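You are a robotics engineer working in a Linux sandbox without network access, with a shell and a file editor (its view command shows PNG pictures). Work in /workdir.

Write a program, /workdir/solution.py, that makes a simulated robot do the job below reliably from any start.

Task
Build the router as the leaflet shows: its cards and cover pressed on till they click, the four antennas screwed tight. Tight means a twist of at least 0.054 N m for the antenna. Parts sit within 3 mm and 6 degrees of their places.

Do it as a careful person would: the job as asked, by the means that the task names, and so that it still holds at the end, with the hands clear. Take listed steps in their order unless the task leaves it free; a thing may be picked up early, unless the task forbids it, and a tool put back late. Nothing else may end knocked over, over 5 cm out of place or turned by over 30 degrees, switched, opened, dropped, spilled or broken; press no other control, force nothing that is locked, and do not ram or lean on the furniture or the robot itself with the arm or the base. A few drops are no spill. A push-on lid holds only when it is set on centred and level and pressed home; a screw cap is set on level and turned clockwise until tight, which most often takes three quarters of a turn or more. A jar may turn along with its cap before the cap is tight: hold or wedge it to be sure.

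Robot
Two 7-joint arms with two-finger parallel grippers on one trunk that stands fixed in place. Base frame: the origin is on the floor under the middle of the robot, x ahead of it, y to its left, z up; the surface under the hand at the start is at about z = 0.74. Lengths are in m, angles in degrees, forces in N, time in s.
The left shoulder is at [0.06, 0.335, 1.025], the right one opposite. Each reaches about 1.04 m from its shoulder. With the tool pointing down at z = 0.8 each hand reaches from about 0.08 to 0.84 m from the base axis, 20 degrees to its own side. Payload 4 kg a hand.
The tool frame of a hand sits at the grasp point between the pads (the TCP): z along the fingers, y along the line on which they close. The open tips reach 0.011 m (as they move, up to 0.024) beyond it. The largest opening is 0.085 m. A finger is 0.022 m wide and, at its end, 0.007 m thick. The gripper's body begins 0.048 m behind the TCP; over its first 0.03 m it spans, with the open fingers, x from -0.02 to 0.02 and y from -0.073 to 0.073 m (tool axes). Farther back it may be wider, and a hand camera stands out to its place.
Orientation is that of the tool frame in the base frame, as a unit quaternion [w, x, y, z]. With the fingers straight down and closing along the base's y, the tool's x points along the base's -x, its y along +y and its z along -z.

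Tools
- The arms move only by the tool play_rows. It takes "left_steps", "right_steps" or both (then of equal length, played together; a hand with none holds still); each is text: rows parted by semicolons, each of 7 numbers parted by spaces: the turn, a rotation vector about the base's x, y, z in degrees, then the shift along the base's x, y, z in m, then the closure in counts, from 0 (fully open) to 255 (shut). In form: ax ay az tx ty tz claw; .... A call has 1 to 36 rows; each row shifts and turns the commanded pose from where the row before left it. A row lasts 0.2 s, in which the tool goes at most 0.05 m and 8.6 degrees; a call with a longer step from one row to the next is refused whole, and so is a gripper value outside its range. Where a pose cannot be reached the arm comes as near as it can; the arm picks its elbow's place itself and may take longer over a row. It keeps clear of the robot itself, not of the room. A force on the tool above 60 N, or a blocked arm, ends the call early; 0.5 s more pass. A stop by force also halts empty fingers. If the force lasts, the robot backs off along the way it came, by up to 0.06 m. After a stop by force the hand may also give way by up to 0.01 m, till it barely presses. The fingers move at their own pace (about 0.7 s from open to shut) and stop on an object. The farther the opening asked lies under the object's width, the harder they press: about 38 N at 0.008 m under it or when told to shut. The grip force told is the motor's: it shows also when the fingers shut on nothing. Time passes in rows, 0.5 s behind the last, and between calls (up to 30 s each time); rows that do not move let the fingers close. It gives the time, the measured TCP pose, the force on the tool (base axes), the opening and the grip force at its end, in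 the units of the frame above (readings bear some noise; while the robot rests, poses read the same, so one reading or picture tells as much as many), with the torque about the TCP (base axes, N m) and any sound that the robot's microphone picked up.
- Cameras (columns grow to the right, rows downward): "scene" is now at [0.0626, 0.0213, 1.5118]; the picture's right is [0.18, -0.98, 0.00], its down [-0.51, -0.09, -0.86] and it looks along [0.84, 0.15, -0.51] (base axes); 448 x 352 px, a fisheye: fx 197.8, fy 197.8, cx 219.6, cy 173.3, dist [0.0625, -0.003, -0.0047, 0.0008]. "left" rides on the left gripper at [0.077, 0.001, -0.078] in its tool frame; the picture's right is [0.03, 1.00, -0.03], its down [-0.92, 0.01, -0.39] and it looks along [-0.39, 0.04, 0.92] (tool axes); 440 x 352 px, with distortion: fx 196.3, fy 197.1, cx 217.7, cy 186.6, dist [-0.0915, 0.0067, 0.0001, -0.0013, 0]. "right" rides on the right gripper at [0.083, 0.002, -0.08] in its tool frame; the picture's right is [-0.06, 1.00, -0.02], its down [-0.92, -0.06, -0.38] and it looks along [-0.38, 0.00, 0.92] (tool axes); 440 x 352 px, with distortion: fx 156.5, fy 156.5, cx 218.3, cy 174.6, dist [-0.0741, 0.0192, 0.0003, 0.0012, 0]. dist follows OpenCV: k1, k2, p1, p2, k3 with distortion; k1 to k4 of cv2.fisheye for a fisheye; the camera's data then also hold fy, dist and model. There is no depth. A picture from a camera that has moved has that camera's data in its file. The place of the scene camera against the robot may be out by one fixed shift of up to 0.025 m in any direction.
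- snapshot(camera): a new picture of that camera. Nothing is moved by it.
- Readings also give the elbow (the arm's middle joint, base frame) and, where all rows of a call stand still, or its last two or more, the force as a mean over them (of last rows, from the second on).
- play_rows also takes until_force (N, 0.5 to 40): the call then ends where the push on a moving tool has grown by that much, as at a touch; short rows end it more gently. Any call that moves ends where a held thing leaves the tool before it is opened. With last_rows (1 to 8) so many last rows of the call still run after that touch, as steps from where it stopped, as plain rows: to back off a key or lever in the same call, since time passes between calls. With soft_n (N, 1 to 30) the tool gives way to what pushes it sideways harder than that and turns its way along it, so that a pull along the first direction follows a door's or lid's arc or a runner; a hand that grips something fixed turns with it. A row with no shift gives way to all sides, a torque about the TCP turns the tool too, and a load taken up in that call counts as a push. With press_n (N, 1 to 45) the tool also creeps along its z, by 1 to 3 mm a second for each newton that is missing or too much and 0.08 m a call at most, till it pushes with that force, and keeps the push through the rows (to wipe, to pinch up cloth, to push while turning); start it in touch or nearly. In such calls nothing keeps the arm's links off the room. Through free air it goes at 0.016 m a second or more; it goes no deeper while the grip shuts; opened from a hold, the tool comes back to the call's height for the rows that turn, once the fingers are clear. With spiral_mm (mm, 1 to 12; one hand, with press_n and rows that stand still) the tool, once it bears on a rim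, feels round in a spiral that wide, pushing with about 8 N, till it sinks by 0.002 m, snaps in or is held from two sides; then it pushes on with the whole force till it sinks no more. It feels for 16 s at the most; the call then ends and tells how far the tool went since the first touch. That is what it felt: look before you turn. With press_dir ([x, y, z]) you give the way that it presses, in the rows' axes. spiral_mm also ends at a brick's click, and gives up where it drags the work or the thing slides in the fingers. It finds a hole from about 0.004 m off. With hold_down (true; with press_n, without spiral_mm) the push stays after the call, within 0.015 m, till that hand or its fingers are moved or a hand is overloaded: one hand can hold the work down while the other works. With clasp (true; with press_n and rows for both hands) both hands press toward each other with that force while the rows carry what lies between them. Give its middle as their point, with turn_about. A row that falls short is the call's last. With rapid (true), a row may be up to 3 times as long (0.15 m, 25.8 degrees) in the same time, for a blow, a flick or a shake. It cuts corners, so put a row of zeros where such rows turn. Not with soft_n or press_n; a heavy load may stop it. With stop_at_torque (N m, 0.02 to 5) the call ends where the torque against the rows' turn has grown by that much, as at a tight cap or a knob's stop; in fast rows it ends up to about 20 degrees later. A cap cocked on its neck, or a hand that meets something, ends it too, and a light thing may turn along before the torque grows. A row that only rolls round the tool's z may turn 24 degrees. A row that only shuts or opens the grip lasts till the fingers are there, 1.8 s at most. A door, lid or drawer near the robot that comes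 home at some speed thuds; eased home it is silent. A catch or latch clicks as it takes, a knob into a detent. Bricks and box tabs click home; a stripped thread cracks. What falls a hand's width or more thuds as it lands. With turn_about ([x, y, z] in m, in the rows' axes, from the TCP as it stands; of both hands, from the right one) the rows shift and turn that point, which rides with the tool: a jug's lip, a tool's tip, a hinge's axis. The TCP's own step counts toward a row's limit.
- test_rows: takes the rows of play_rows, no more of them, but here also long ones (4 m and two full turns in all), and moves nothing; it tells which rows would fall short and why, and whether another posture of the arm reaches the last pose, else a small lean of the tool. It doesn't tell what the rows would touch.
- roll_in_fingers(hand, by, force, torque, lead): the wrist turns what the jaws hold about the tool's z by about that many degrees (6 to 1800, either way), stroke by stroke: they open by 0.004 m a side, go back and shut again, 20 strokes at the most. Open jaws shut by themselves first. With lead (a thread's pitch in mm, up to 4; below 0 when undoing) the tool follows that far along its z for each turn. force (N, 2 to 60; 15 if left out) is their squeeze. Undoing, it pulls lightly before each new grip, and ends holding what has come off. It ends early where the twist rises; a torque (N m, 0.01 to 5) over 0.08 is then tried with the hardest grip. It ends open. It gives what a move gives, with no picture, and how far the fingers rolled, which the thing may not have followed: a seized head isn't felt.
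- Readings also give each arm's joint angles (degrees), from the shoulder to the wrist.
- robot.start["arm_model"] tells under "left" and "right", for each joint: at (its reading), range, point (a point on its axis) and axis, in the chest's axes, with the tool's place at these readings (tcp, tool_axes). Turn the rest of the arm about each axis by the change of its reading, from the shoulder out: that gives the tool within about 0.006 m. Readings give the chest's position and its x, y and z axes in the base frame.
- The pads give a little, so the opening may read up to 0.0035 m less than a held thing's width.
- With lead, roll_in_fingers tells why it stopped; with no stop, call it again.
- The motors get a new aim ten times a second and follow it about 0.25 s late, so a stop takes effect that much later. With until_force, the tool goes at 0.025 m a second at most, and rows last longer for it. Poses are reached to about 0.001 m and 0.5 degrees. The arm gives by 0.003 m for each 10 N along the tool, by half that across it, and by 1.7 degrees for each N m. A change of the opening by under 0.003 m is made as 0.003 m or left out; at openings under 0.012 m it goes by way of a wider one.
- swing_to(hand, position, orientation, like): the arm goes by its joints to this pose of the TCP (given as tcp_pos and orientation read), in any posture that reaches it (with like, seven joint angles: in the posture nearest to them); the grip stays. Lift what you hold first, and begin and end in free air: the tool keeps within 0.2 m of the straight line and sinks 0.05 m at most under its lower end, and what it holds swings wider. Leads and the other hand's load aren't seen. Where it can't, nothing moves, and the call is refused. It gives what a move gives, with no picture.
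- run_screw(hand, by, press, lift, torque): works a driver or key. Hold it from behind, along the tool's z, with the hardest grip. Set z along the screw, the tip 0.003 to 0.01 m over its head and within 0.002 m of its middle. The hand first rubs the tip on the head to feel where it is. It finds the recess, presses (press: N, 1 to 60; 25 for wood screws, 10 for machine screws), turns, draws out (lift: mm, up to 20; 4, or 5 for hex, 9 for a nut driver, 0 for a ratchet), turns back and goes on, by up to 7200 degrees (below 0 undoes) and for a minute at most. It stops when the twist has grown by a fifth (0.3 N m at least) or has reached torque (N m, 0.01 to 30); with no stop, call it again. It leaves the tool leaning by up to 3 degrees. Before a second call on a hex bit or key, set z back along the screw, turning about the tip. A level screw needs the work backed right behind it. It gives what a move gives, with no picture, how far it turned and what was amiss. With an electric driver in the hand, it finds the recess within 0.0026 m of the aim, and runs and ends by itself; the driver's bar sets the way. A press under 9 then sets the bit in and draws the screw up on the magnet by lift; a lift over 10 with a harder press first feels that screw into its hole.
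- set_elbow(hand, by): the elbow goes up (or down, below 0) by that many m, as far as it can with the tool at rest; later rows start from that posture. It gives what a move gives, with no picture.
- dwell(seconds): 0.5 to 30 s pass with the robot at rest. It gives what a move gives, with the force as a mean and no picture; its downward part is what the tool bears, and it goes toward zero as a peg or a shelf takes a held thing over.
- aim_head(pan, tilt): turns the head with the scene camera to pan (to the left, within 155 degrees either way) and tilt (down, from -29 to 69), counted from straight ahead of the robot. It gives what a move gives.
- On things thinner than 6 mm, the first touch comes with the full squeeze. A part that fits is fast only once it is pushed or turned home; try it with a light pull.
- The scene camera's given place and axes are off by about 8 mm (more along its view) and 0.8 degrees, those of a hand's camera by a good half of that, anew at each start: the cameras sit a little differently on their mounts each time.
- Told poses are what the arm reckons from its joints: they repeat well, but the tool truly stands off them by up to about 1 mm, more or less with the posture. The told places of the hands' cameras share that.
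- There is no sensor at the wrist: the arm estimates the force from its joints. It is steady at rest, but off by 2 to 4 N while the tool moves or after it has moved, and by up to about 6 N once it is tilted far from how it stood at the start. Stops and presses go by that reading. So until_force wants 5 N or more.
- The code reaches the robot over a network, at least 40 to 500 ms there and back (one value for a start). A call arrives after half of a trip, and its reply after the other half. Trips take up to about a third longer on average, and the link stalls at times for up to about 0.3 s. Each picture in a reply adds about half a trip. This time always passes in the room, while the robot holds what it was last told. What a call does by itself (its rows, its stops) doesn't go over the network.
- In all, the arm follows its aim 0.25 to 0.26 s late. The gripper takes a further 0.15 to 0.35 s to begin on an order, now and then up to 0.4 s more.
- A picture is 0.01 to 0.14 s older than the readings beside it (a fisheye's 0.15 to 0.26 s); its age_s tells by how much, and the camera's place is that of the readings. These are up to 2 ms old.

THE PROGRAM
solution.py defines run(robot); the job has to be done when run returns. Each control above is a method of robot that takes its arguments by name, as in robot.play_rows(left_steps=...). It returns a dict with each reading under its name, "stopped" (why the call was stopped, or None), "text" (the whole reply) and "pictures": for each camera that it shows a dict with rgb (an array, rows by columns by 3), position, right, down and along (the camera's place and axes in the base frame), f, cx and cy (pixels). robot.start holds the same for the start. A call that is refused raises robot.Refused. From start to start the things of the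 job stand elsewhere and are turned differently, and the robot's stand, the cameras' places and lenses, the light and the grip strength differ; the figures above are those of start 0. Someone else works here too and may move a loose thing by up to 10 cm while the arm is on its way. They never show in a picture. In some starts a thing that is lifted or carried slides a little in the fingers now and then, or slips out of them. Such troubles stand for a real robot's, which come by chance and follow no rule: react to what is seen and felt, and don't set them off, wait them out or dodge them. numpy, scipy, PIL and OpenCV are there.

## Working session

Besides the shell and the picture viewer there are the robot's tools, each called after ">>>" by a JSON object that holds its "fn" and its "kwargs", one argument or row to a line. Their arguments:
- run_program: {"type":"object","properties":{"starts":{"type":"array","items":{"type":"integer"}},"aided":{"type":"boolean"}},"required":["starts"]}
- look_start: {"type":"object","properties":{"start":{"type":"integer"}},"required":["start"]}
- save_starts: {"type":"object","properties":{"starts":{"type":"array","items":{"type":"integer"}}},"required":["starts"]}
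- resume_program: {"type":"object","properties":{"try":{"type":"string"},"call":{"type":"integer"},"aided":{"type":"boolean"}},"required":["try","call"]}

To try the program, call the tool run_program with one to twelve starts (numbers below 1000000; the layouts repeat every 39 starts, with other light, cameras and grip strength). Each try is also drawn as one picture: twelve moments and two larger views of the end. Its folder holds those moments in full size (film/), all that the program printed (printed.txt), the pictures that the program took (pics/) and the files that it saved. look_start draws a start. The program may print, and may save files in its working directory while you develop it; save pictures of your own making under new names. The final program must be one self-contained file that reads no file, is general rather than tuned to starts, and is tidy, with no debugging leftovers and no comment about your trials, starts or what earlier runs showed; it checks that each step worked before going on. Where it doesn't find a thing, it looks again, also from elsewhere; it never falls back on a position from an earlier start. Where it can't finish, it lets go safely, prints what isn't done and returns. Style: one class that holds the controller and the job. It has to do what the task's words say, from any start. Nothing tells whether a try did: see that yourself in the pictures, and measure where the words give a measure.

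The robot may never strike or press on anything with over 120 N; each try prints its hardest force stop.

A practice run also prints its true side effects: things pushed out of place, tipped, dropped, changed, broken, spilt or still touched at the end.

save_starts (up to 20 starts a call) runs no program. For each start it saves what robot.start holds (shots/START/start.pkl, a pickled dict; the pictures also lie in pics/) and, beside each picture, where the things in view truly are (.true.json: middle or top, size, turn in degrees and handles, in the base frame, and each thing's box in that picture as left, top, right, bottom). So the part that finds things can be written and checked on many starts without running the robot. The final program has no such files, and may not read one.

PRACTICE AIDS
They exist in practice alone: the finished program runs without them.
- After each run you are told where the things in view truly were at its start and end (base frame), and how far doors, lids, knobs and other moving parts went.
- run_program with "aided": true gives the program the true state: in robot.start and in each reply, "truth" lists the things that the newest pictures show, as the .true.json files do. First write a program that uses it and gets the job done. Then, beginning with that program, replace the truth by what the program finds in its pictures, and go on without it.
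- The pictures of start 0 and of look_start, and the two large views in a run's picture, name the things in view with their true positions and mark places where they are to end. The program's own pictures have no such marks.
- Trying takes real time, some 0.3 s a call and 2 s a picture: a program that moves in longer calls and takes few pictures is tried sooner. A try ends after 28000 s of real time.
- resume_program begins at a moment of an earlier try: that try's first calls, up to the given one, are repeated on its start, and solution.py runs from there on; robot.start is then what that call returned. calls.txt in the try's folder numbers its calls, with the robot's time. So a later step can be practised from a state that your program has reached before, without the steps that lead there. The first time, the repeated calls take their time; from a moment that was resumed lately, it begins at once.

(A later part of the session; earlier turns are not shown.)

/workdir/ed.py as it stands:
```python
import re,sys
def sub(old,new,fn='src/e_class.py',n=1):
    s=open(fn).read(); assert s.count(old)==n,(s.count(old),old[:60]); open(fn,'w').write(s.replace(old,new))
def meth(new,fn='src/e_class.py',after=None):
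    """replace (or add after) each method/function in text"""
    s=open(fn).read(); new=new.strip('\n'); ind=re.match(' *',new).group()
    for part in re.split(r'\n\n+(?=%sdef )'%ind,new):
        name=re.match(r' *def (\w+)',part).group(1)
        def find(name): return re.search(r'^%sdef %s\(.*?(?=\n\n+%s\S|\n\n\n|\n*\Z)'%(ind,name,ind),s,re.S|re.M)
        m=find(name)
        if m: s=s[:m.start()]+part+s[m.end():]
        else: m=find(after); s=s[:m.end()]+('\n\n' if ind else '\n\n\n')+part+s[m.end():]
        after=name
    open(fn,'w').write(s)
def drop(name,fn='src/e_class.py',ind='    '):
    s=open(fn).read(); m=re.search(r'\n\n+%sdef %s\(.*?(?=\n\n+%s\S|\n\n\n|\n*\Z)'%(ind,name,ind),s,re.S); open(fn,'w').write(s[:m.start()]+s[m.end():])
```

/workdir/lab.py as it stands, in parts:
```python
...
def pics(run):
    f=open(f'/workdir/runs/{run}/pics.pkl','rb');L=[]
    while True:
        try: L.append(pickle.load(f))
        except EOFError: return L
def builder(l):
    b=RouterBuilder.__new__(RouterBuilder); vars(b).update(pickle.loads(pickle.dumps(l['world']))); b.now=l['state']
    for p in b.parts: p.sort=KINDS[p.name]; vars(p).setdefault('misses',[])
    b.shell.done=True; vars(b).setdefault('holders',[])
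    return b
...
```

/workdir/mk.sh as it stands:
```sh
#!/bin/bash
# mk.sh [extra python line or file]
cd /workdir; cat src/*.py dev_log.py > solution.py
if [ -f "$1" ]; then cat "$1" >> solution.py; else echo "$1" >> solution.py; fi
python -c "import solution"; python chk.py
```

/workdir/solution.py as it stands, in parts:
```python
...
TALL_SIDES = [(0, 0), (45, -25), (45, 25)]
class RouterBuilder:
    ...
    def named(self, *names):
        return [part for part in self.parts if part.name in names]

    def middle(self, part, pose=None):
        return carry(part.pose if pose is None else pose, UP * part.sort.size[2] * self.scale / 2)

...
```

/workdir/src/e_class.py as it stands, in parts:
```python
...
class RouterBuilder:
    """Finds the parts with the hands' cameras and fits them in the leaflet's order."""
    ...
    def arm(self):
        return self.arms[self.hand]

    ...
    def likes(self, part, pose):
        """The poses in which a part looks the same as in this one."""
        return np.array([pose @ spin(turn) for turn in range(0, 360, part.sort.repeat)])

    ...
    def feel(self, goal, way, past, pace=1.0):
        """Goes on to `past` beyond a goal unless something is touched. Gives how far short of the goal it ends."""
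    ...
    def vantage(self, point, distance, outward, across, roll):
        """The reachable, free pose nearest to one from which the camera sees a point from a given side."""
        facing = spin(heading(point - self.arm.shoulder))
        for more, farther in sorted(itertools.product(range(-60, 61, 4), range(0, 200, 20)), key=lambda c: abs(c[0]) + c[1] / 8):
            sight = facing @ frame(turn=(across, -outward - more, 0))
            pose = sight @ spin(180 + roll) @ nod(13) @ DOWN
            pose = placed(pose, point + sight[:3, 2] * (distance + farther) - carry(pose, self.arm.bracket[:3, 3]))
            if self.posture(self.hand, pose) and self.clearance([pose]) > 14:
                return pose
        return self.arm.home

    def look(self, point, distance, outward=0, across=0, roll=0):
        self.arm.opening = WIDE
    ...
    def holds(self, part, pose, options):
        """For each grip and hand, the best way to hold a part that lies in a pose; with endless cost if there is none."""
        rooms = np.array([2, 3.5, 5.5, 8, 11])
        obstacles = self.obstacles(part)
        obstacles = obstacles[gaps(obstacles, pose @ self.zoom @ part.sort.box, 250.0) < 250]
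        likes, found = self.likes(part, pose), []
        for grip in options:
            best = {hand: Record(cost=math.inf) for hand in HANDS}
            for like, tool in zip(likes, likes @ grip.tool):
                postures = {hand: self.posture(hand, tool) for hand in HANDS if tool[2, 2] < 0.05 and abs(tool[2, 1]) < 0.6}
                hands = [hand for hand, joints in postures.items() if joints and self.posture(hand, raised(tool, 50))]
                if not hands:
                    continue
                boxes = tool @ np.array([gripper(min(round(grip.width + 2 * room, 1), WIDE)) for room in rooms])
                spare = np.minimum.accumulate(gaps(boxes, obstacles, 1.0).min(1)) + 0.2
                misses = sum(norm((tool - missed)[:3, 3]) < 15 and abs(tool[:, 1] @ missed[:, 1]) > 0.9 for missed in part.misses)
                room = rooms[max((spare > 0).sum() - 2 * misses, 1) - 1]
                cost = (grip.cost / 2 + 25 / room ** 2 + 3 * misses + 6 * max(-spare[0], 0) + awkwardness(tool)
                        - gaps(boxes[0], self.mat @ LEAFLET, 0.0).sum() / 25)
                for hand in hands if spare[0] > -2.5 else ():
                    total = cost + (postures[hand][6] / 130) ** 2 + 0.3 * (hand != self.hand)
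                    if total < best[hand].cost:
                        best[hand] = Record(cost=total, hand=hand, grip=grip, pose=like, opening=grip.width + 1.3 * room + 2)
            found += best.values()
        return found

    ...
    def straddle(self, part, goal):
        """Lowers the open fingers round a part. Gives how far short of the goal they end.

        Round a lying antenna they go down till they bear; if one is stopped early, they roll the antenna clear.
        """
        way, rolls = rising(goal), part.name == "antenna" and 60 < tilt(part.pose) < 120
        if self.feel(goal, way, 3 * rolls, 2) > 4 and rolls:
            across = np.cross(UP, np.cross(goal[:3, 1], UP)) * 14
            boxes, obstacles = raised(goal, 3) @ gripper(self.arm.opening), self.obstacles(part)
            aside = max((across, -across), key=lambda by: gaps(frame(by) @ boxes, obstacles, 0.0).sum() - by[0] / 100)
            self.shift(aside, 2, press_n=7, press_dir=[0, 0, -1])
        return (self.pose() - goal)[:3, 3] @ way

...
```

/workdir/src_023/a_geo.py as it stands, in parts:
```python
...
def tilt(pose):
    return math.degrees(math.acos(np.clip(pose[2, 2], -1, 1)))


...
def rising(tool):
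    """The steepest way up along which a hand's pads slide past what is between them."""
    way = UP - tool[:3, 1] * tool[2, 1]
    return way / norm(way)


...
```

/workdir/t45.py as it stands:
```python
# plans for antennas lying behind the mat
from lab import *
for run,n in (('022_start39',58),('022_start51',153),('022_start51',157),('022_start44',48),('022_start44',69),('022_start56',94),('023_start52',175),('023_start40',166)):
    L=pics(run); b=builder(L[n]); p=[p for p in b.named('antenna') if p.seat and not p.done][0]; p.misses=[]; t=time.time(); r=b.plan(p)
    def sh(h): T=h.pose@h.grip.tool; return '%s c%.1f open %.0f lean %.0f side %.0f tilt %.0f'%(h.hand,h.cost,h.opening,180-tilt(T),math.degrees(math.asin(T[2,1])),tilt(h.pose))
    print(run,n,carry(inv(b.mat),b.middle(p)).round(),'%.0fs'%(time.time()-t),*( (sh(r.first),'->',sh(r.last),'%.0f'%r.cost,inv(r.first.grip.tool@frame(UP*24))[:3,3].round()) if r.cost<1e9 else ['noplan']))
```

```bash
cd /workdir && python - <<'E'
from ed import *
sub("""        return self.arm.home

    def look(self""","""        return self.vantage(point, distance, outward, int(across / 3), roll) if across else self.arm.home

    def look(self""")
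sub("""        likes, found = self.likes(part, pose), []
        for grip in options:""","""        likes, found = self.likes(part, pose), []
        overlap = 7 if pose is part.pose and self.rolls(part) else 2.5
        for grip in options:""")
sub("spare[0] > -2.5 else","spare[0] > -overlap else")
sub("""        way, rolls = rising(goal), part.name == "antenna" and 60 < tilt(part.pose) < 120
        if self.feel(goal, way, 3 * rolls, 2) > 4 and rolls:""","""        way = rising(goal)
        if self.feel(goal, way, 3 * self.rolls(part), 2) > 4 and self.rolls(part):""")
meth('''
    def rolls(self, part):
        """Whether a part is an antenna that lies on its side."""
        return part.name == "antenna" and 60 < tilt(part.pose) < 120
''',after='sits')
E
bash mk.sh "GO_ON=True"; sed -e "s/for run,n in (.*/for run,n in (('025_start80',69),('025_start86',61),('022_start39',58),('022_start51',153),('022_start44',48),('023_start52',175)):/" t45.py > t45b.py; python t45b.py; cat lab.py | head -40
```

```text
025_start80 69 [-57. 132.  -2.] 1s right c54.3 open 16 lean 30 side 0 tilt 90 -> right c12.2 open 28 lean 60 side -0 tilt 0 72 [-93.   0.  56.]
025_start86 61 [-52. 130.  -1.] 1s left c46.5 open 16 lean 17 side -7 tilt 90 -> left c4.2 open 28 lean 17 side 7 tilt 90 82 [-23.   0.  -6.]
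022_start39 58 [-46. 145.  -1.] 1s left c12.8 open 18 lean 31 side -7 tilt 90 -> left c6.2 open 27 lean 31 side 7 tilt 90 50 [-58.   0. -30.]
022_start51 153 [-87. 181.  -1.] 1s left c33.3 open 16 lean 27 side -23 tilt 90 -> left c18.5 open 28 lean 75 side -0 tilt 0 57 [-23.  -0.   7.]
022_start44 48 [ -9. 171.  -1.] 1s left c19.3 open 28 lean 45 side 0 tilt 90 -> left c16.5 open 28 lean 45 side 0 tilt 0 41 [71.  0. 77.]
023_start52 175 [-226.   88.    6.] 2s left c2.7 open 28 lean 1 side -0 tilt 91 -> left c23.9 open 28 lean 90 side 0 tilt 0 32 [-70.   0.  -4.]
import os
os.environ['OMP_NUM_THREADS']=os.environ['OPENBLAS_NUM_THREADS']='1'
import pickle,glob,time,sys
for _f in sorted(glob.glob('/workdir/src/*.py')): exec(compile(open(_f).read(),_f,'exec'))
cv2.setNumThreads(1)
np.set_printoptions(suppress=True,linewidth=220,precision=2)
STARTS=list(range(13))+[14]
def load(s): return pickle.load(open(glob.glob(f'/workdir/runs/01[01]_start{s}/log.pkl')[0],'rb'))
def toolpose(st,h):
    w,x,y,z=st[h+'_orientation']; return frame(np.array(st[h+'_tcp_pos'])*1000,Rotation.from_quat([x,y,z,w]).as_rotvec(degrees=True))
def mkview(l,mount=np.eye(4),soft=0.7,mask=True):
    v=straighten(l['pic']); h=l['cam']; v.camera=v.told@mount; v.softness=soft; v.tool=toolpose(l['state'],h); v.hand=h
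    v.opening=max(0,l['state'][h+'_gripper_width']*1000); v.truth=l['truth']; v.tag=l['tag']
    if mask: v.clear&=1-cv2.dilate(shadow(v,v.tool@gripper(v.opening)[:-1]),np.ones((3,3)))
    return v
def tpose(t): return frame(np.array(t['centre'])*1000-[0,0,t['size'][2]*500])@spin(t['yaw'])
def alltruth(L,name): return [t for l in L for t in l['truth'] or [] if name in t['name']]
def tscale(L):
    a=b=0
    for n,sz in (('teal',(880,340)),('shell',(250,160)),('cover',(250,136))):
        for t in alltruth(L,n)[:1]:
            a+=np.dot(sz,t['size'][:2])*1000;b+=np.dot(sz,sz)
    return a/b
def save(fn,im): cv2.imwrite(fn,np.clip(im,0,255).astype(np.uint8)[:,:,::-1])
def sheet(ims,cols,size,fn='v/a.png',tags=None):
    out=[]
    for i,im in enumerate(ims):
        k=min(size[0]/im.shape[1],size[1]/im.shape[0]); im=cv2.resize(np.float32(im),(int(im.shape[1]*k),int(im.shape[0]*k)),interpolation=cv2.INTER_CUBIC if k>1 else cv2.INTER_AREA)
        z=np.zeros((size[1]+2,size[0]+2,3),np.uint8); z[:im.shape[0],:im.shape[1]]=np.clip(im if im.ndim==3 else im[...,None],0,255)
        if tags: cv2.putText(z,str(tags[i]),(2,13),0,0.45,(0,0,0),3);cv2.putText(z,str(tags[i]),(2,13),0,0.45,(255,255,0),1)
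        out.append(z)
    while len(out)%cols: out.append(out[0]*0)
    save(fn,np.vstack([np.hstack(out[i:i+cols]) for i in range(0,len(out),cols)]))
def trio(m): return np.hstack([m.rgb,(m.rgb-m.rest)*(0.5+0.5*m.usable[...,None]),128+2*m.rest*m.usable[...,None]])
def cost(m): return float((np.log1p((m.rest**2).sum(2)/300)*m.usable).sum()) if m else 0
def tune(make,p,keys,obs,steps):
    def c(p):
        m=make(p); return sum(cost(compare(v,cl,m,inv(v.camera)@P,s,0.3)) for v,cl,P,s in obs)
    for st in steps:
        for k in keys:
```

```bash
cd /workdir && cat > t46.py <<'E'
from lab import *
L=pics('025_start83'); b=builder(L[178]); p=[p for p in b.named('antenna') if p.seat and not p.done][0]
pt=b.middle(p) if p.pose is not None else None
print(b.hand,pt)
for side in TALL_SIDES:
    t=time.time(); v=b.vantage(pt,130+0.7*p.sort.size.max(),*side,0); print(side,v[:3,3].round(),v is b.arm.home,'%.1fs'%(time.time()-t))
E
python t46.py; tail -3 solution.py
```

```text
right [454.03 288.7  822.  ]
(0, 0) [418. 237. 956.] False 0.0s
(45, -25) [388. 222. 937.] False 0.0s
(45, 25) [441. 163. 931.] False 0.0s
RouterBuilder.screw=lambda b,p: True if NOSCREW and sum(q.done for q in b.named('antenna'))<3 else _screw(b,p)
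wrap('straddle',lambda b,r,pre,p,g:('%.1f'%r,terr(b,p,p.pose)))
GO_ON=True
```

```bash
cd /workdir && cat > t46.py <<'E'
from lab import *
L=pics('025_start83')
for n in (177,178,179): print(n,L[n]['cam'],np.round(L[n]['state'][L[n]['cam']+'_tcp_pos'],3))
b=builder(L[178]); p=[p for p in b.named('antenna') if p.seat and not p.done][0]
pt=b.middle(p)
_v=RouterBuilder.vantage
def v2(b,*a): print('  across',a[3]); return _v(b,*a)
RouterBuilder.vantage=v2
for side in TALL_SIDES:
    v=b.vantage(pt,130+0.7*p.sort.size.max(),*side,0); print(side,v[:3,3].round(),v is b.arm.home)
E
python t46.py
```

```text
177 right [0.42 0.24 0.96]
178 right [ 0.4  -0.42  1.05]
179 right [0.44 0.16 0.93]
  across 0
(0, 0) [418. 237. 956.] False
  across -25
  across -8
(45, -25) [388. 222. 937.] False
  across 25
(45, 25) [441. 163. 931.] False
```

>>> {"fn": "run_program", "kwargs": {
  "starts": [84,85,87,88,89,91,93,95,118,119,120,122],
  "aided": true
}}

```text
start 84: the program ran to its end; ended at 1854 s after 792 calls; force stops 0; side effects: none; picture: runs/026_start84/film.png
truly, at the start (base frame, m): main board middle [0.463, -0.302, 0.761], turned 93.0 degrees; copper heat sink middle [0.665, -0.241, 0.758], turned 82.0 degrees; small heat sink middle [0.69, -0.399, 0.756], turned 82.0 degrees; small heat sink middle [0.523, -0.425, 0.756], turned -176.0 degrees; cooling fan middle [0.661, -0.358, 0.755], turned -65.0 degrees; backup battery middle [0.791, -0.42, 0.751], turned 146.0 degrees; light guide middle [0.74, -0.249, 0.759], turned 156.0 degrees; blue radio card middle [0.579, -0.253, 0.754], turned 29.0 degrees; red radio card middle [0.401, -0.038, 0.75], turned 39.0 degrees; yellow radio card middle [0.621, -0.394, 0.754], turned -51.0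 degrees; router cover middle [0.488, 0.248, 0.764], turned -87.0 degrees; antenna middle [0.612, 0.363, 0.814], turned 123.0 degrees; antenna middle [0.624, 0.309, 0.814], turned 167.0 degrees; antenna middle [0.638, 0.255, 0.814], turned -114.0 degrees; antenna middle [0.648, 0.177, 0.814], turned -85.0 degrees; router shell middle [0.614, -0.012, 0.762], turned -85.0 degrees
truly, at the end (base frame, m): router cover middle [0.604, -0.013, 0.781], turned -85.0 degrees; antenna middle [0.671, 0.079, 0.831], turned 5.0 degrees; antenna middle [0.675, 0.022, 0.831], turned 48.0 degrees; antenna middle [0.68, -0.035, 0.831], turned 144.0 degrees; antenna middle [0.685, -0.093, 0.831], turned 156.0 degrees
The router is built.
wall 2791 sim 1854 pics 177

start 85: the program ran to its end; ended at 4107 s after 1591 calls; force stops 0; side effects: none; picture: runs/026_start85/film.png
truly, at the start (base frame, m): main board middle [0.486, -0.33, 0.753], turned 92.0 degrees; copper heat sink middle [0.68, -0.293, 0.747], turned -57.0 degrees; small heat sink middle [0.764, -0.373, 0.738], turned 149.0 degrees; small heat sink middle [0.745, -0.469, 0.742], turned -153.0 degrees; cooling fan middle [0.61, -0.34, 0.745], turned 157.0 degrees; backup battery middle [0.68, -0.441, 0.748], turned 93.0 degrees; light guide middle [0.638, -0.219, 0.748], turned -63.0 degrees; blue radio card middle [0.566, -0.289, 0.743], turned -80.0 degrees; red radio card middle [0.565, -0.233, 0.743], turned 172.0 degrees; yellow radio card middle [0.592, -0.433, 0.743], turned 175.0 degrees; router cover middle [0.5, 0.214, 0.753], turned -90.0 degrees; antenna middle [0.635, 0.29, 0.804], turned -31.0 degrees; antenna middle [0.639, 0.262, 0.804], turned -15.0 degrees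; antenna middle [0.64, 0.185, 0.804], turned -172.0 degrees; antenna middle [0.656, 0.135, 0.804], turned -88.0 degrees; teal router board middle [0.575, -0.053, 0.742], turned -88.0 degrees
truly, at the end (base frame, m): main board middle [0.495, -0.142, 0.751], turned -88.0 degrees; copper heat sink middle [0.467, -0.086, 0.751], turned -88.0 degrees; small heat sink middle [0.471, 0.005, 0.746], turned 45.0 degrees; small heat sink middle [0.437, -0.132, 0.746], turned -88.0 degrees; cooling fan middle [0.435, -0.158, 0.745], turned -88.0 degrees; blue radio card middle [0.515, -0.082, 0.752], turned -88.0 degrees; red radio card middle [0.517, -0.124, 0.752], turned 92.0 degrees; yellow radio card middle [0.519, -0.167, 0.752], turned -88.0 degrees; router cover middle [0.603, -0.052, 0.771], turned -88.0 degrees; antenna middle [0.674, 0.037, 0.821], turned 91.0 degrees; antenna middle [0.676, -0.021, 0.821], turned 150.0 degrees; antenna middle [0.678, -0.078, 0.821], turned -37.0 degrees; antenna middle [0.68, -0.136, 0.821], turned 32.0 degrees
small heat sink FAILED its place")
RuntimeError: the small heat sink won't go into its place
small heat sink FAILED its place")
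RuntimeError: the small heat sink won't go into its place
The router is built.
wall 7067 sim 4107 pics 411

start 87: the program ran to its end; ended at 1794 s after 850 calls; force stops 0; side effects: none; picture: runs/026_start87/film.png
truly, at the start (base frame, m): main board middle [0.491, -0.232, 0.767], turned -93.0 degrees; copper heat sink middle [0.501, -0.356, 0.761], turned -129.0 degrees; small heat sink middle [0.601, -0.108, 0.76], turned 89.0 degrees; small heat sink middle [0.708, -0.226, 0.76], turned -41.0 degrees; cooling fan middle [0.598, -0.333, 0.758], turned -67.0 degrees; backup battery middle [0.694, -0.346, 0.761], turned -92.0 degrees; light guide middle [0.682, -0.099, 0.762], turned 151.0 degrees; blue radio card middle [0.578, -0.214, 0.757], turned 109.0 degrees; red radio card middle [0.735, -0.247, 0.757], turned -46.0 degrees; yellow radio card middle [0.676, -0.297, 0.757], turned 84.0 degrees; router cover middle [0.482, 0.332, 0.767], turned -89.0 degrees; antenna middle [0.613, 0.45, 0.819], turned -20.0 degrees; antenna middle [0.643, 0.391, 0.819], turned 86.0 degrees; antenna middle [0.622, 0.294, 0.819], turned -77.0 degrees; antenna middle [0.644, 0.253, 0.819], turned -87.0 degrees; teal router board middle [0.563, 0.058, 0.755], turned -87.0 degrees
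truly, at the end (base frame, m): router cover middle [0.589, 0.059, 0.785], turned -87.0 degrees; antenna middle [0.662, 0.152, 0.837], turned -67.0 degrees; antenna middle [0.664, 0.092, 0.837], turned 36.0 degrees; antenna middle [0.667, 0.033, 0.837], turned -126.0 degrees; antenna middle [0.67, -0.026, 0.837], turned -121.0 degrees
The router is built.
wall 2645 sim 1794 pics 188

start 88: the program ran to its end; ended at 1744 s after 840 calls; force stops 0; side effects: none; picture: runs/026_start88/film.png
truly, at the start (base frame, m): main board middle [0.5, -0.295, 0.757], turned 48.0 degrees; copper heat sink middle [0.59, -0.169, 0.751], turned -34.0 degrees; small heat sink middle [0.737, -0.309, 0.75], turned 45.0 degrees; small heat sink middle [0.614, -0.458, 0.742], turned 20.0 degrees; cooling fan middle [0.589, -0.392, 0.749], turned 118.0 degrees; backup battery middle [0.711, -0.365, 0.752], turned 112.0 degrees; light guide middle [0.712, -0.266, 0.752], turned 24.0 degrees; blue radio card middle [0.61, -0.307, 0.747], turned -57.0 degrees; red radio card middle [0.674, -0.335, 0.747], turned 111.0 degrees; yellow radio card middle [0.677, -0.221, 0.747], turned -90.0 degrees; router cover middle [0.53, 0.256, 0.757], turned -92.0 degrees; antenna middle [0.659, 0.356, 0.808], turned 150.0 degrees; antenna middle [0.677, 0.308, 0.808], turned -37.0 degrees; antenna middle [0.687, 0.211, 0.808], turned 149.0 degrees; antenna middle [0.686, 0.172, 0.808], turned -90.0 degrees; router shell middle [0.636, -0.015, 0.755], turned -90.0 degrees
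truly, at the end (base frame, m): router cover middle [0.625, -0.015, 0.774], turned -90.0 degrees; antenna middle [0.7, 0.072, 0.826], turned -66.0 degrees; antenna middle [0.7, 0.014, 0.826], turned 92.0 degrees; antenna middle [0.7, -0.044, 0.826], turned -67.0 degrees; antenna middle [0.7, -0.102, 0.826], turned 38.0 degrees
The router is built.
wall 2625 sim 1744 pics 179

start 89: the program ran to its end; ended at 3468 s after 1567 calls; force stops 0; side effects: none; picture: runs/026_start89/film.png
truly, at the start (base frame, m): main board middle [0.452, -0.215, 0.754], turned -91.0 degrees; copper heat sink middle [0.641, -0.116, 0.751], turned 30.0 degrees; small heat sink middle [0.484, -0.379, 0.742], turned 7.0 degrees; small heat sink middle [0.658, -0.351, 0.742], turned -9.0 degrees; cooling fan middle [0.635, -0.274, 0.749], turned -115.0 degrees; backup battery middle [0.779, -0.278, 0.75], turned 94.0 degrees; light guide middle [0.662, -0.178, 0.752], turned 92.0 degrees; blue radio card middle [0.565, -0.276, 0.747], turned 16.0 degrees; red radio card middle [0.559, -0.096, 0.747], turned -4.0 degrees; yellow radio card middle [0.738, -0.159, 0.747], turned -163.0 degrees; router cover middle [0.475, 0.346, 0.758], turned -86.0 degrees; antenna middle [0.604, 0.449, 0.809], turned 162.0 degrees; antenna middle [0.608, 0.394, 0.809], turned 171.0 degrees; antenna middle [0.624, 0.35, 0.809], turned -134.0 degrees; antenna middle [0.639, 0.277, 0.809], turned -84.0 degrees; router shell middle [0.607, 0.084, 0.755], turned -84.0 degrees
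truly, at the end (base frame, m): router cover middle [0.597, 0.083, 0.775], turned -84.0 degrees; antenna middle [0.663, 0.178, 0.827], turned 101.0 degrees; antenna middle [0.669, 0.12, 0.827], turned 108.0 degrees; antenna middle [0.675, 0.062, 0.827], turned 163.0 degrees; antenna middle [0.682, 0.003, 0.827], turned -148.0 degrees
small heat sink FAILED its place")
RuntimeError: the small heat sink won't go into its place
The router is built.
wall 4925 sim 3468 pics 496

start 91: the program ran to its end; ended at 1756 s after 901 calls; force stops 0; side effects: none; picture: runs/026_start91/film.png
truly, at the start (base frame, m): main board middle [0.494, -0.361, 0.771], turned 168.0 degrees; copper heat sink middle [0.694, -0.308, 0.767], turned 85.0 degrees; small heat sink middle [0.674, -0.472, 0.765], turned 32.0 degrees; small heat sink middle [0.597, -0.459, 0.765], turned -150.0 degrees; cooling fan middle [0.716, -0.455, 0.764], turned 25.0 degrees; backup battery middle [0.776, -0.452, 0.767], turned 32.0 degrees; light guide middle [0.77, -0.379, 0.768], turned 167.0 degrees; blue radio card middle [0.484, -0.187, 0.762], turned -75.0 degrees; red radio card middle [0.654, -0.22, 0.762], turned 14.0 degrees; yellow radio card middle [0.667, -0.412, 0.762], turned -9.0 degrees; router cover middle [0.554, 0.242, 0.773], turned -90.0 degrees; antenna middle [0.73, 0.34, 0.827], turned 137.0 degrees; antenna middle [0.725, 0.26, 0.827], turned -161.0 degrees; antenna middle [0.734, 0.212, 0.827], turned 50.0 degrees; antenna middle [0.72, 0.157, 0.827], turned -88.0 degrees; teal router board middle [0.632, -0.044, 0.761], turned -88.0 degrees
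truly, at the end (base frame, m): router cover middle [0.661, -0.042, 0.791], turned -88.0 degrees; antenna middle [0.737, 0.053, 0.845], turned -129.0 degrees; antenna middle [0.739, -0.008, 0.845], turned -67.0 degrees; antenna middle [0.741, -0.07, 0.845], turned 160.0 degrees; antenna middle [0.743, -0.131, 0.845], turned 21.0 degrees
The router is built.
wall 2563 sim 1756 pics 177

start 93: the program ran to its end; ended at 1910 s after 811 calls; force stops 0; side effects: none; picture: runs/026_start93/film.png
truly, at the start (base frame, m): main board middle [0.516, -0.134, 0.764], turned 21.0 degrees; copper heat sink middle [0.705, -0.273, 0.758], turned 15.0 degrees; small heat sink middle [0.695, -0.085, 0.757], turned 31.0 degrees; small heat sink middle [0.559, -0.279, 0.757], turned 100.0 degrees; cooling fan middle [0.64, -0.245, 0.756], turned -129.0 degrees; backup battery middle [0.76, -0.261, 0.759], turned -50.0 degrees; blue radio card middle [0.636, -0.039, 0.754], turned -37.0 degrees; red radio card middle [0.753, -0.172, 0.754], turned -33.0 degrees; yellow radio card middle [0.672, -0.163, 0.754], turned -134.0 degrees; router cover middle [0.501, 0.421, 0.765], turned -87.0 degrees; antenna middle [0.646, 0.514, 0.818], turned -35.0 degrees; antenna middle [0.645, 0.459, 0.818], turned 147.0 degrees; antenna middle [0.647, 0.391, 0.818], turned -45.0 degrees; antenna middle [0.671, 0.348, 0.818], turned -85.0 degrees; teal router board middle [0.596, 0.144, 0.753], turned -85.0 degrees; router shell middle [0.635, 0.148, 0.762], turned -85.0 degrees
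truly, at the end (base frame, m): router cover middle [0.624, 0.148, 0.783], turned 95.0 degrees; antenna middle [0.693, 0.246, 0.836], turned -153.0 degrees; antenna middle [0.699, 0.185, 0.836], turned 29.0 degrees; antenna middle [0.705, 0.125, 0.836], turned -161.0 degrees; antenna middle [0.711, 0.064, 0.836], turned 157.0 degrees
The router is built.
wall 2807 sim 1910 pics 177

start 95: the program ran to its end; ended at 1871 s after 874 calls; force stops 0; side effects: none; picture: runs/026_start95/film.png
truly, at the start (base frame, m): main board middle [0.483, -0.388, 0.75], turned 49.0 degrees; copper heat sink middle [0.787, -0.3, 0.744], turned 24.0 degrees; small heat sink middle [0.609, -0.22, 0.746], turned 103.0 degrees; small heat sink middle [0.5, -0.186, 0.746], turned 10.0 degrees; cooling fan middle [0.619, -0.401, 0.744], turned 57.0 degrees; backup battery middle [0.682, -0.282, 0.747], turned -34.0 degrees; light guide middle [0.727, -0.367, 0.748], turned 7.0 degrees; blue radio card middle [0.58, -0.285, 0.743], turned -175.0 degrees; red radio card middle [0.753, -0.423, 0.743], turned 42.0 degrees; yellow radio card middle [0.664, -0.433, 0.743], turned -28.0 degrees; router cover middle [0.596, 0.262, 0.753], turned -98.0 degrees; antenna middle [0.748, 0.333, 0.806], turned 41.0 degrees; antenna middle [0.774, 0.269, 0.806], turned 12.0 degrees; antenna middle [0.75, 0.242, 0.806], turned 24.0 degrees; antenna middle [0.747, 0.158, 0.806], turned -96.0 degrees; teal router board middle [0.635, -0.025, 0.741], turned -96.0 degrees
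truly, at the end (base frame, m): router cover middle [0.662, -0.028, 0.771], turned 84.0 degrees; antenna middle [0.749, 0.054, 0.824], turned -166.0 degrees; antenna middle [0.743, -0.006, 0.824], turned 165.0 degrees; antenna middle [0.737, -0.066, 0.824], turned 176.0 degrees; antenna middle [0.73, -0.126, 0.824], turned 57.0 degrees
The router is built.
wall 2594 sim 1871 pics 180

start 118: the program ran to its end; ended at 1823 s after 788 calls; force stops 0; side effects: none; picture: runs/026_start118/film.png
truly, at the start (base frame, m): main board middle [0.42, -0.16, 0.767], turned -91.0 degrees; copper heat sink middle [0.632, -0.158, 0.765], turned 168.0 degrees; small heat sink middle [0.546, -0.275, 0.764], turned 12.0 degrees; small heat sink middle [0.484, -0.334, 0.764], turned 128.0 degrees; cooling fan middle [0.729, -0.296, 0.762], turned -4.0 degrees; backup battery middle [0.63, -0.315, 0.766], turned -132.0 degrees; light guide middle [0.711, -0.206, 0.766], turned 56.0 degrees; blue radio card middle [0.553, -0.166, 0.761], turned -131.0 degrees; red radio card middle [0.422, -0.321, 0.761], turned 125.0 degrees; yellow radio card middle [0.575, -0.338, 0.761], turned -99.0 degrees; router cover middle [0.49, 0.328, 0.772], turned -90.0 degrees; antenna middle [0.635, 0.414, 0.825], turned -68.0 degrees; antenna middle [0.626, 0.356, 0.825], turned -47.0 degrees; antenna middle [0.636, 0.289, 0.825], turned 46.0 degrees; antenna middle [0.656, 0.243, 0.825], turned -88.0 degrees; teal router board middle [0.568, 0.043, 0.759], turned -88.0 degrees
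truly, at the end (base frame, m): router cover middle [0.596, 0.044, 0.789], turned -88.0 degrees; antenna middle [0.673, 0.138, 0.844], turned 154.0 degrees; antenna middle [0.674, 0.077, 0.844], turned 174.0 degrees; antenna middle [0.676, 0.015, 0.844], turned -92.0 degrees; antenna middle [0.678, -0.046, 0.844], turned 146.0 degrees
The router is built.
wall 2605 sim 1823 pics 177

start 119: the program ran to its end; ended at 2098 s after 929 calls; force stops 0; side effects: none; picture: runs/026_start119/film.png
truly, at the start (base frame, m): main board middle [0.511, -0.354, 0.759], turned -92.0 degrees; copper heat sink middle [0.694, -0.248, 0.753], turned 54.0 degrees; small heat sink middle [0.445, -0.218, 0.751], turned -103.0 degrees; small heat sink middle [0.736, -0.433, 0.751], turned 91.0 degrees; cooling fan middle [0.586, -0.439, 0.75], turned -28.0 degrees; backup battery middle [0.647, -0.462, 0.753], turned -120.0 degrees; blue radio card middle [0.507, -0.487, 0.745], turned 167.0 degrees; red radio card middle [0.591, -0.212, 0.748], turned 162.0 degrees; yellow radio card middle [0.744, -0.486, 0.746], turned -140.0 degrees; router cover middle [0.537, 0.234, 0.759], turned -94.0 degrees; antenna middle [0.67, 0.321, 0.812], turned -21.0 degrees; antenna middle [0.674, 0.26, 0.812], turned -137.0 degrees; antenna middle [0.681, 0.174, 0.812], turned 114.0 degrees; antenna middle [0.693, 0.14, 0.812], turned -92.0 degrees; teal router board middle [0.594, -0.049, 0.747], turned -92.0 degrees; router shell middle [0.633, -0.05, 0.757], turned -92.0 degrees
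truly, at the end (base frame, m): router cover middle [0.621, -0.05, 0.777], turned -92.0 degrees; antenna middle [0.702, 0.037, 0.829], turned -111.0 degrees; antenna middle [0.699, -0.022, 0.829], turned 136.0 degrees; antenna middle [0.697, -0.082, 0.829], turned 38.0 degrees; antenna middle [0.695, -0.142, 0.829], turned 90.0 degrees
The router is built.
wall 2948 sim 2098 pics 204

start 120: the program ran to its end; ended at 1790 s after 802 calls; force stops 0; side effects: none; picture: runs/026_start120/film.png
truly, at the start (base frame, m): main board middle [0.43, -0.366, 0.76], turned 92.0 degrees; copper heat sink middle [0.625, -0.321, 0.758], turned -165.0 degrees; small heat sink middle [0.724, -0.426, 0.757], turned -61.0 degrees; small heat sink middle [0.55, -0.419, 0.757], turned -171.0 degrees; cooling fan middle [0.594, -0.366, 0.755], turned 145.0 degrees; backup battery middle [0.752, -0.353, 0.757], turned 17.0 degrees; light guide middle [0.736, -0.298, 0.759], turned 70.0 degrees; blue radio card middle [0.587, -0.284, 0.754], turned -60.0 degrees; red radio card middle [0.409, -0.131, 0.754], turned -52.0 degrees; yellow radio card middle [0.393, -0.071, 0.75], turned 15.0 degrees; router cover middle [0.49, 0.269, 0.764], turned -90.0 degrees; antenna middle [0.667, 0.355, 0.817], turned 176.0 degrees; antenna middle [0.623, 0.299, 0.817], turned 62.0 degrees; antenna middle [0.644, 0.275, 0.817], turned -163.0 degrees; antenna middle [0.652, 0.187, 0.817], turned -88.0 degrees; router shell middle [0.606, -0.007, 0.762], turned -88.0 degrees
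truly, at the end (base frame, m): router cover middle [0.595, -0.007, 0.782], turned -88.0 degrees; antenna middle [0.669, 0.086, 0.835], turned -92.0 degrees; antenna middle [0.671, 0.026, 0.835], turned 153.0 degrees; antenna middle [0.673, -0.034, 0.835], turned -72.0 degrees; antenna middle [0.676, -0.094, 0.835], turned 3.0 degrees
The router is built.
wall 2694 sim 1790 pics 177

start 122: the program ran to its end; ended at 2073 s after 817 calls; force stops 0; side effects: none; picture: runs/026_start122/film.png
truly, at the start (base frame, m): main board middle [0.416, -0.317, 0.768], turned 87.0 degrees; copper heat sink middle [0.61, -0.104, 0.765], turned -53.0 degrees; small heat sink middle [0.501, -0.342, 0.764], turned -146.0 degrees; small heat sink middle [0.679, -0.119, 0.764], turned 79.0 degrees; cooling fan middle [0.638, -0.258, 0.762], turned 21.0 degrees; backup battery middle [0.697, -0.304, 0.766], turned 86.0 degrees; light guide middle [0.677, -0.169, 0.766], turned 81.0 degrees; blue radio card middle [0.607, -0.186, 0.761], turned 66.0 degrees; red radio card middle [0.701, -0.199, 0.761], turned 88.0 degrees; yellow radio card middle [0.55, -0.316, 0.761], turned 160.0 degrees; router cover middle [0.43, 0.322, 0.771], turned -86.0 degrees; antenna middle [0.563, 0.439, 0.822], turned -54.0 degrees; antenna middle [0.579, 0.399, 0.822], turned -26.0 degrees; antenna middle [0.569, 0.29, 0.822], turned -103.0 degrees; antenna middle [0.593, 0.254, 0.822], turned -84.0 degrees; teal router board middle [0.524, 0.059, 0.76], turned -84.0 degrees
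truly, at the end (base frame, m): router cover middle [0.55, 0.062, 0.788], turned -84.0 degrees; antenna middle [0.617, 0.156, 0.839], turned 63.0 degrees; antenna middle [0.622, 0.098, 0.839], turned 105.0 degrees; antenna middle [0.628, 0.04, 0.839], turned 28.0 degrees; antenna middle [0.633, -0.018, 0.839], turned 61.0 degrees
The router is built.
wall 2852 sim 2073 pics 179
```

```bash
cd /workdir && python sm.py runs/026_start* 2>&1 | cut -c1-400; grep -n "=== install" runs/026_start85/moves.txt | head -20
```

```text
# 026_start118
 ante@698 L ok 
# 026_start119
 yell@162 R notake? R notake? R ok snap30 
 smal@212 R NO(0.2 0.1 2.6/1.6) R ok 
 copp@289 R? ok 
 cove@425? R ok snap38 
 ante@463 R?? Rrest R ok 
 ante@828 L ok 
# 026_start120
 ante@707 L ok 
# 026_start122
 ante@722 L ok 
# 026_start84
 yell@166? R ok snap38 
 ante@697 L ok 
# 026_start85
 smal@206?79 R ok 
 smal@382?5 R notake? R notake? R? NO(0.0 0.4 15.5/173.2) Rrest? Rrest notake? Rrest?*34 Rrest? Rrest FAILED 
 copp@554 R? NO(0.3 -2.8 18.7/173.6) Lrest notake? ok 
 smal@705?4 Rrest notake?*3?? Rrest notake? Lrest SLIP?? Rrest notake?? Lrest notake?? Lrest notake? Rrest notake?? Lrest notake FAILED 
 cove@862 L NO(-5.0 -4.0 10.3/4.9) L NO(2.1 -0.8 9.7/5.2) L NO(1.4 -4.5 9.3/4.3) L NO(1.6 -3.1 9.8/4.9) L NO(1.1 -1.7 9.6/4.8) L NO(2.2 -3.2 9.3/4.4) L NO(-3.7 1.4 4.6/2.6) L ok snap pop 
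 ante@1492 L ok 
# 026_start87
 blue@97 R notake? R ok snap38 
 red@145 Rrest L ok snap30 
 ante@752 L ok 
# 026_start88
 ante@726 L ok 
# 026_start89
 blue@104?? R ok snap30 
 yell@183?? R ok snap30 
 smal@218?175 Lrest notake? Rrest notake?5 Lrest notake?6 Rrest notake? Rrest notake?14 noplan? noplan? Rrest notake? Rrest notake? noplan FAILED 
 smal@672?55 R notake? R? ok 
 copp@800? R ok 
 batt@863 R SLIP notake? R ok 
 smal@945? noplan?? Rrest notake?? noplan?*45 R notake?29 R? ok 
 cove@1106?7 L ok snap38 
 ante@1471 L ok 
# 026_start91
 ante@787 L ok 
# 026_start93
 ante@717 L ok 
# 026_start95
 smal@198? R ok 
 ante@761 L ok 
155:[70 p32 t174] === install main board wall 392
173:[98 p40 t230] === install blue card wall 480
199:[135 p48 t295] === install red card wall 590
225:[171 p56 t359] === install yellow card wall 697
249:[206 p64 t424] === install small heat sink wall 799
905:[382 p143 t827] === install small heat sink wall 1389
1192:[554 p194 t1307] === install copper heat sink wall 2014
1241:[594 p206 t1398] === install light guide wall 2125
1268:[635 p214 t1501] === install battery wall 2251
1294:[670 p222 t1568] === install fan wall 2333
1320:[705 p233 t1628] === install small heat sink wall 2391
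1615:[862 p296 t2140] === install cover wall 3042
1851:[1179 p353 t3011] === install antenna wall 5432
1883:[1276 p367 t3258] === install antenna wall 5830
1915:[1375 p381 t3514] === install antenna wall 6206
1952:[1492 p397 t3839] === install antenna wall 6706
```

View /workdir/runs/026_start85/film.png

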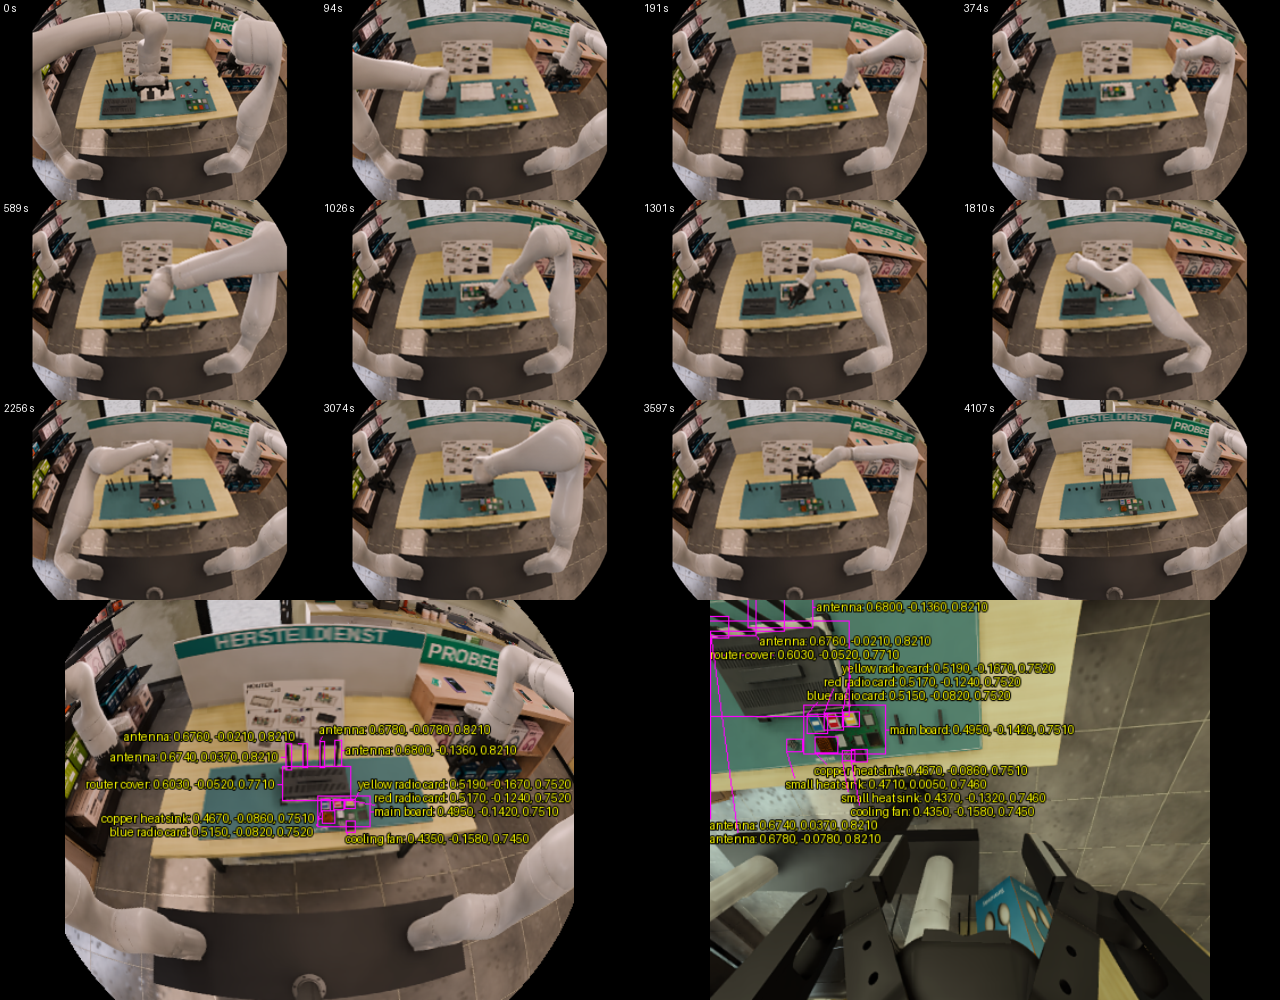

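```bash
cd /workdir && grep -n "small" runs/026_start85/moves.txt | head -42 | cut -c1-150; echo; grep -n "small" runs/026_start89/moves.txt | head -40 | cut -c1-150
```

```text
107:[66 p30 t139] refine small heat sink 0.54 2 [ 767. -372.  730.] 
108:[66 p30 t139] refine small heat sink 0.59 2 [ 765. -372.  730.] 
109:[66 p30 t139] refine small heat sink 0.38 2 [ 747. -471.  738.] 
110:[66 p30 t139] refine small heat sink 0.21 2 [ 730. -444.  738.] 
111:[66 p30 t139] refine small heat sink 0.21 2 [ 363. -178.  730.] 
112:[66 p30 t139] pick_out small heat sink 0.59
113:[66 p30 t139] refine small heat sink 0.54 2 [ 767. -372.  730.] 
114:[66 p30 t139] refine small heat sink 0.59 2 [ 765. -372.  730.] 
115:[66 p30 t139] refine small heat sink 0.38 2 [ 747. -471.  738.] 
116:[66 p30 t139] refine small heat sink 0.21 2 [ 730. -444.  738.] 
117:[66 p30 t139] refine small heat sink 0.21 2 [ 363. -178.  730.] 
118:[66 p30 t139] pick_out small heat sink 0.59
119:[66 p30 t139] refine small heat sink 0.54 2 [ 767. -372.  730.] 
120:[66 p30 t139] refine small heat sink 0.59 2 [ 765. -372.  730.] 
121:[66 p30 t139] refine small heat sink 0.38 2 [ 747. -471.  738.] 
122:[66 p30 t139] refine small heat sink 0.21 2 [ 730. -444.  738.] 
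123:[66 p30 t139] refine small heat sink 0.21 2 [ 363. -178.  730.] 
124:[66 p30 t139] pick_out small heat sink 0.59
125:[66 p30 t139] refine small heat sink 0.38 2 [ 747. -471.  738.] 
126:[66 p30 t139] refine small heat sink 0.21 2 [ 730. -444.  738.] 
127:[66 p30 t139] refine small heat sink 0.21 2 [ 363. -178.  730.] 
128:[66 p30 t139] refine small heat sink 0.20 2 [ 739. -456.  738.] 
129:[66 p30 t139] refine small heat sink 0.35 2 [353.  32. 730.] 
130:[66 p30 t139] pick_out small heat sink 0.38
131:[66 p30 t139] refine small heat sink 0.00 2 [ 684. -441.  748.] 
132:[66 p30 t139] refine small heat sink 0.00 2 [ 675. -441.  748.] 
133:[66 p30 t139] refine small heat sink 0.00 2 [ 698. -440.  748.] 
134:[66 p30 t139] refine small heat sink 0.00 2 [ 511. -305.  738.] 
135:[66 p30 t139] refine small heat sink 0.00 2 [ 661. -441.  748.] 
136:[66 p30 t139] refine small heat sink 0.00 2 [ 468. -267.  738.] 
137:[66 p30 t139] refine small heat sink 0.00 2 [ 511. -305.  752.] 
138:[66 p30 t139] refine small heat sink 0.00 2 [ 505. -344.  752.] 
139:[66 p30 t139] refine small heat sink 0.00 2 [ 504. -305.  748.] 
140:[66 p30 t139] refine small heat sink 0.28 2 [ 746. -475.  741.] 
141:[66 p30 t139] refine small heat sink 0.00 2 [ 468. -267.  752.] 
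142:[66 p30 t139] pick_out small heat sink 0.28
143:[70 p32 t174] refine small heat sink 0.57 2 [ 823. -171.  750.] err [ 56.4 201.3  18.1] yaw 40.4 tilt 23.5/0
144:[70 p32 t174] refine small heat sink 0.55 2 [ 826. -172.  758.] err [ 59.5 200.7  26. ] yaw 39.6 tilt 25.6/0
145:[70 p32 t174] refine small heat sink 0.53 2 [ 829. -172.  763.] err [ 62.3 200.6  31.2] yaw 38.8 tilt 26.3/0
146:[70 p32 t174] refine small heat sink 0.16 2 [ 873. -117.  730.] err [108.8 256.4  -0.5] yaw 31.3 tilt 0.0/0
147:[70 p32 t174] refine small heat sink 0.03 2 [867. -87. 730.] err [103.5 285.8  -0.5] yaw 38.3 tilt 0.0/0
148:[70 p32 t174] pick_out small heat sink 0.57

108:[68 p30 t134] refine small heat sink 0.42 2 [ 484. -379.  734.] 
109:[68 p30 t134] refine small heat sink 0.51 2 [ 657. -352.  735.] 
110:[68 p30 t134] refine small heat sink 0.43 2 [ 658. -351.  734.] 
111:[68 p30 t134] refine small heat sink 0.40 2 [ 807. -172.  745.] 
112:[68 p30 t134] refine small heat sink 0.37 2 [ 809. -171.  734.] 
113:[68 p30 t134] pick_out small heat sink 0.51
114:[68 p30 t134] refine small heat sink 0.42 2 [ 484. -379.  734.] 
115:[68 p30 t134] refine small heat sink 0.51 2 [ 657. -352.  735.] 
116:[68 p30 t134] refine small heat sink 0.43 2 [ 658. -351.  734.] 
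117:[68 p30 t134] refine small heat sink 0.40 2 [ 807. -172.  745.] 
118:[68 p30 t134] refine small heat sink 0.37 2 [ 809. -171.  734.] 
119:[68 p30 t134] pick_out small heat sink 0.51
120:[68 p30 t134] refine small heat sink 0.42 2 [ 484. -379.  734.] 
121:[68 p30 t134] refine small heat sink 0.51 2 [ 657. -352.  735.] 
122:[68 p30 t134] refine small heat sink 0.43 2 [ 658. -351.  734.] 
123:[68 p30 t134] refine small heat sink 0.40 2 [ 807. -172.  745.] 
124:[68 p30 t134] refine small heat sink 0.37 2 [ 809. -171.  734.] 
125:[68 p30 t134] pick_out small heat sink 0.51
126:[68 p30 t134] refine small heat sink 0.42 2 [ 484. -379.  734.] 
127:[68 p30 t134] refine small heat sink 0.40 2 [ 807. -172.  745.] 
128:[68 p30 t134] refine small heat sink 0.37 2 [ 809. -171.  734.] 
129:[68 p30 t134] refine small heat sink 0.27 2 [423.  48. 742.] 
130:[68 p30 t134] refine small heat sink 0.21 2 [420.  80. 742.] 
131:[68 p30 t134] pick_out small heat sink 0.42
132:[68 p30 t134] refine small heat sink 0.00 2 [ 784. -278.  752.] 
133:[68 p30 t134] refine small heat sink 0.00 2 [ 763. -279.  752.] 
134:[68 p30 t134] refine small heat sink 0.00 2 [ 798. -278.  752.] 
135:[68 p30 t134] refine small heat sink 0.00 2 [ 763. -279.  752.] 
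136:[68 p30 t134] refine small heat sink 0.00 2 [ 798. -275.  752.] 
137:[68 p30 t134] refine small heat sink 0.00 2 [ 777. -280.  752.] 
138:[68 p30 t134] refine small heat sink 0.00 2 [ 429. -202.  756.] 
139:[68 p30 t134] refine small heat sink 0.00 2 [ 429. -202.  742.] 
140:[68 p30 t134] refine small heat sink 0.00 2 [ 471. -283.  742.] 
141:[68 p30 t134] refine small heat sink 0.00 2 [ 431. -213.  752.] 
142:[68 p30 t134] refine small heat sink 0.00 2 [ 440. -235.  752.] 
143:[68 p30 t134] pick_out small heat sink 0.00
144:[72 p32 t168] refine small heat sink 0.20 2 [ 805. -170.  750.] 
145:[72 p32 t168] refine small heat sink 0.25 2 [ 822. -182.  734.] 
146:[72 p32 t168] refine small heat sink 0.19 2 [ 840. -189.  734.] 
147:[72 p32 t168] refine small heat sink 0.20 2 [794.  77. 734.] 
```

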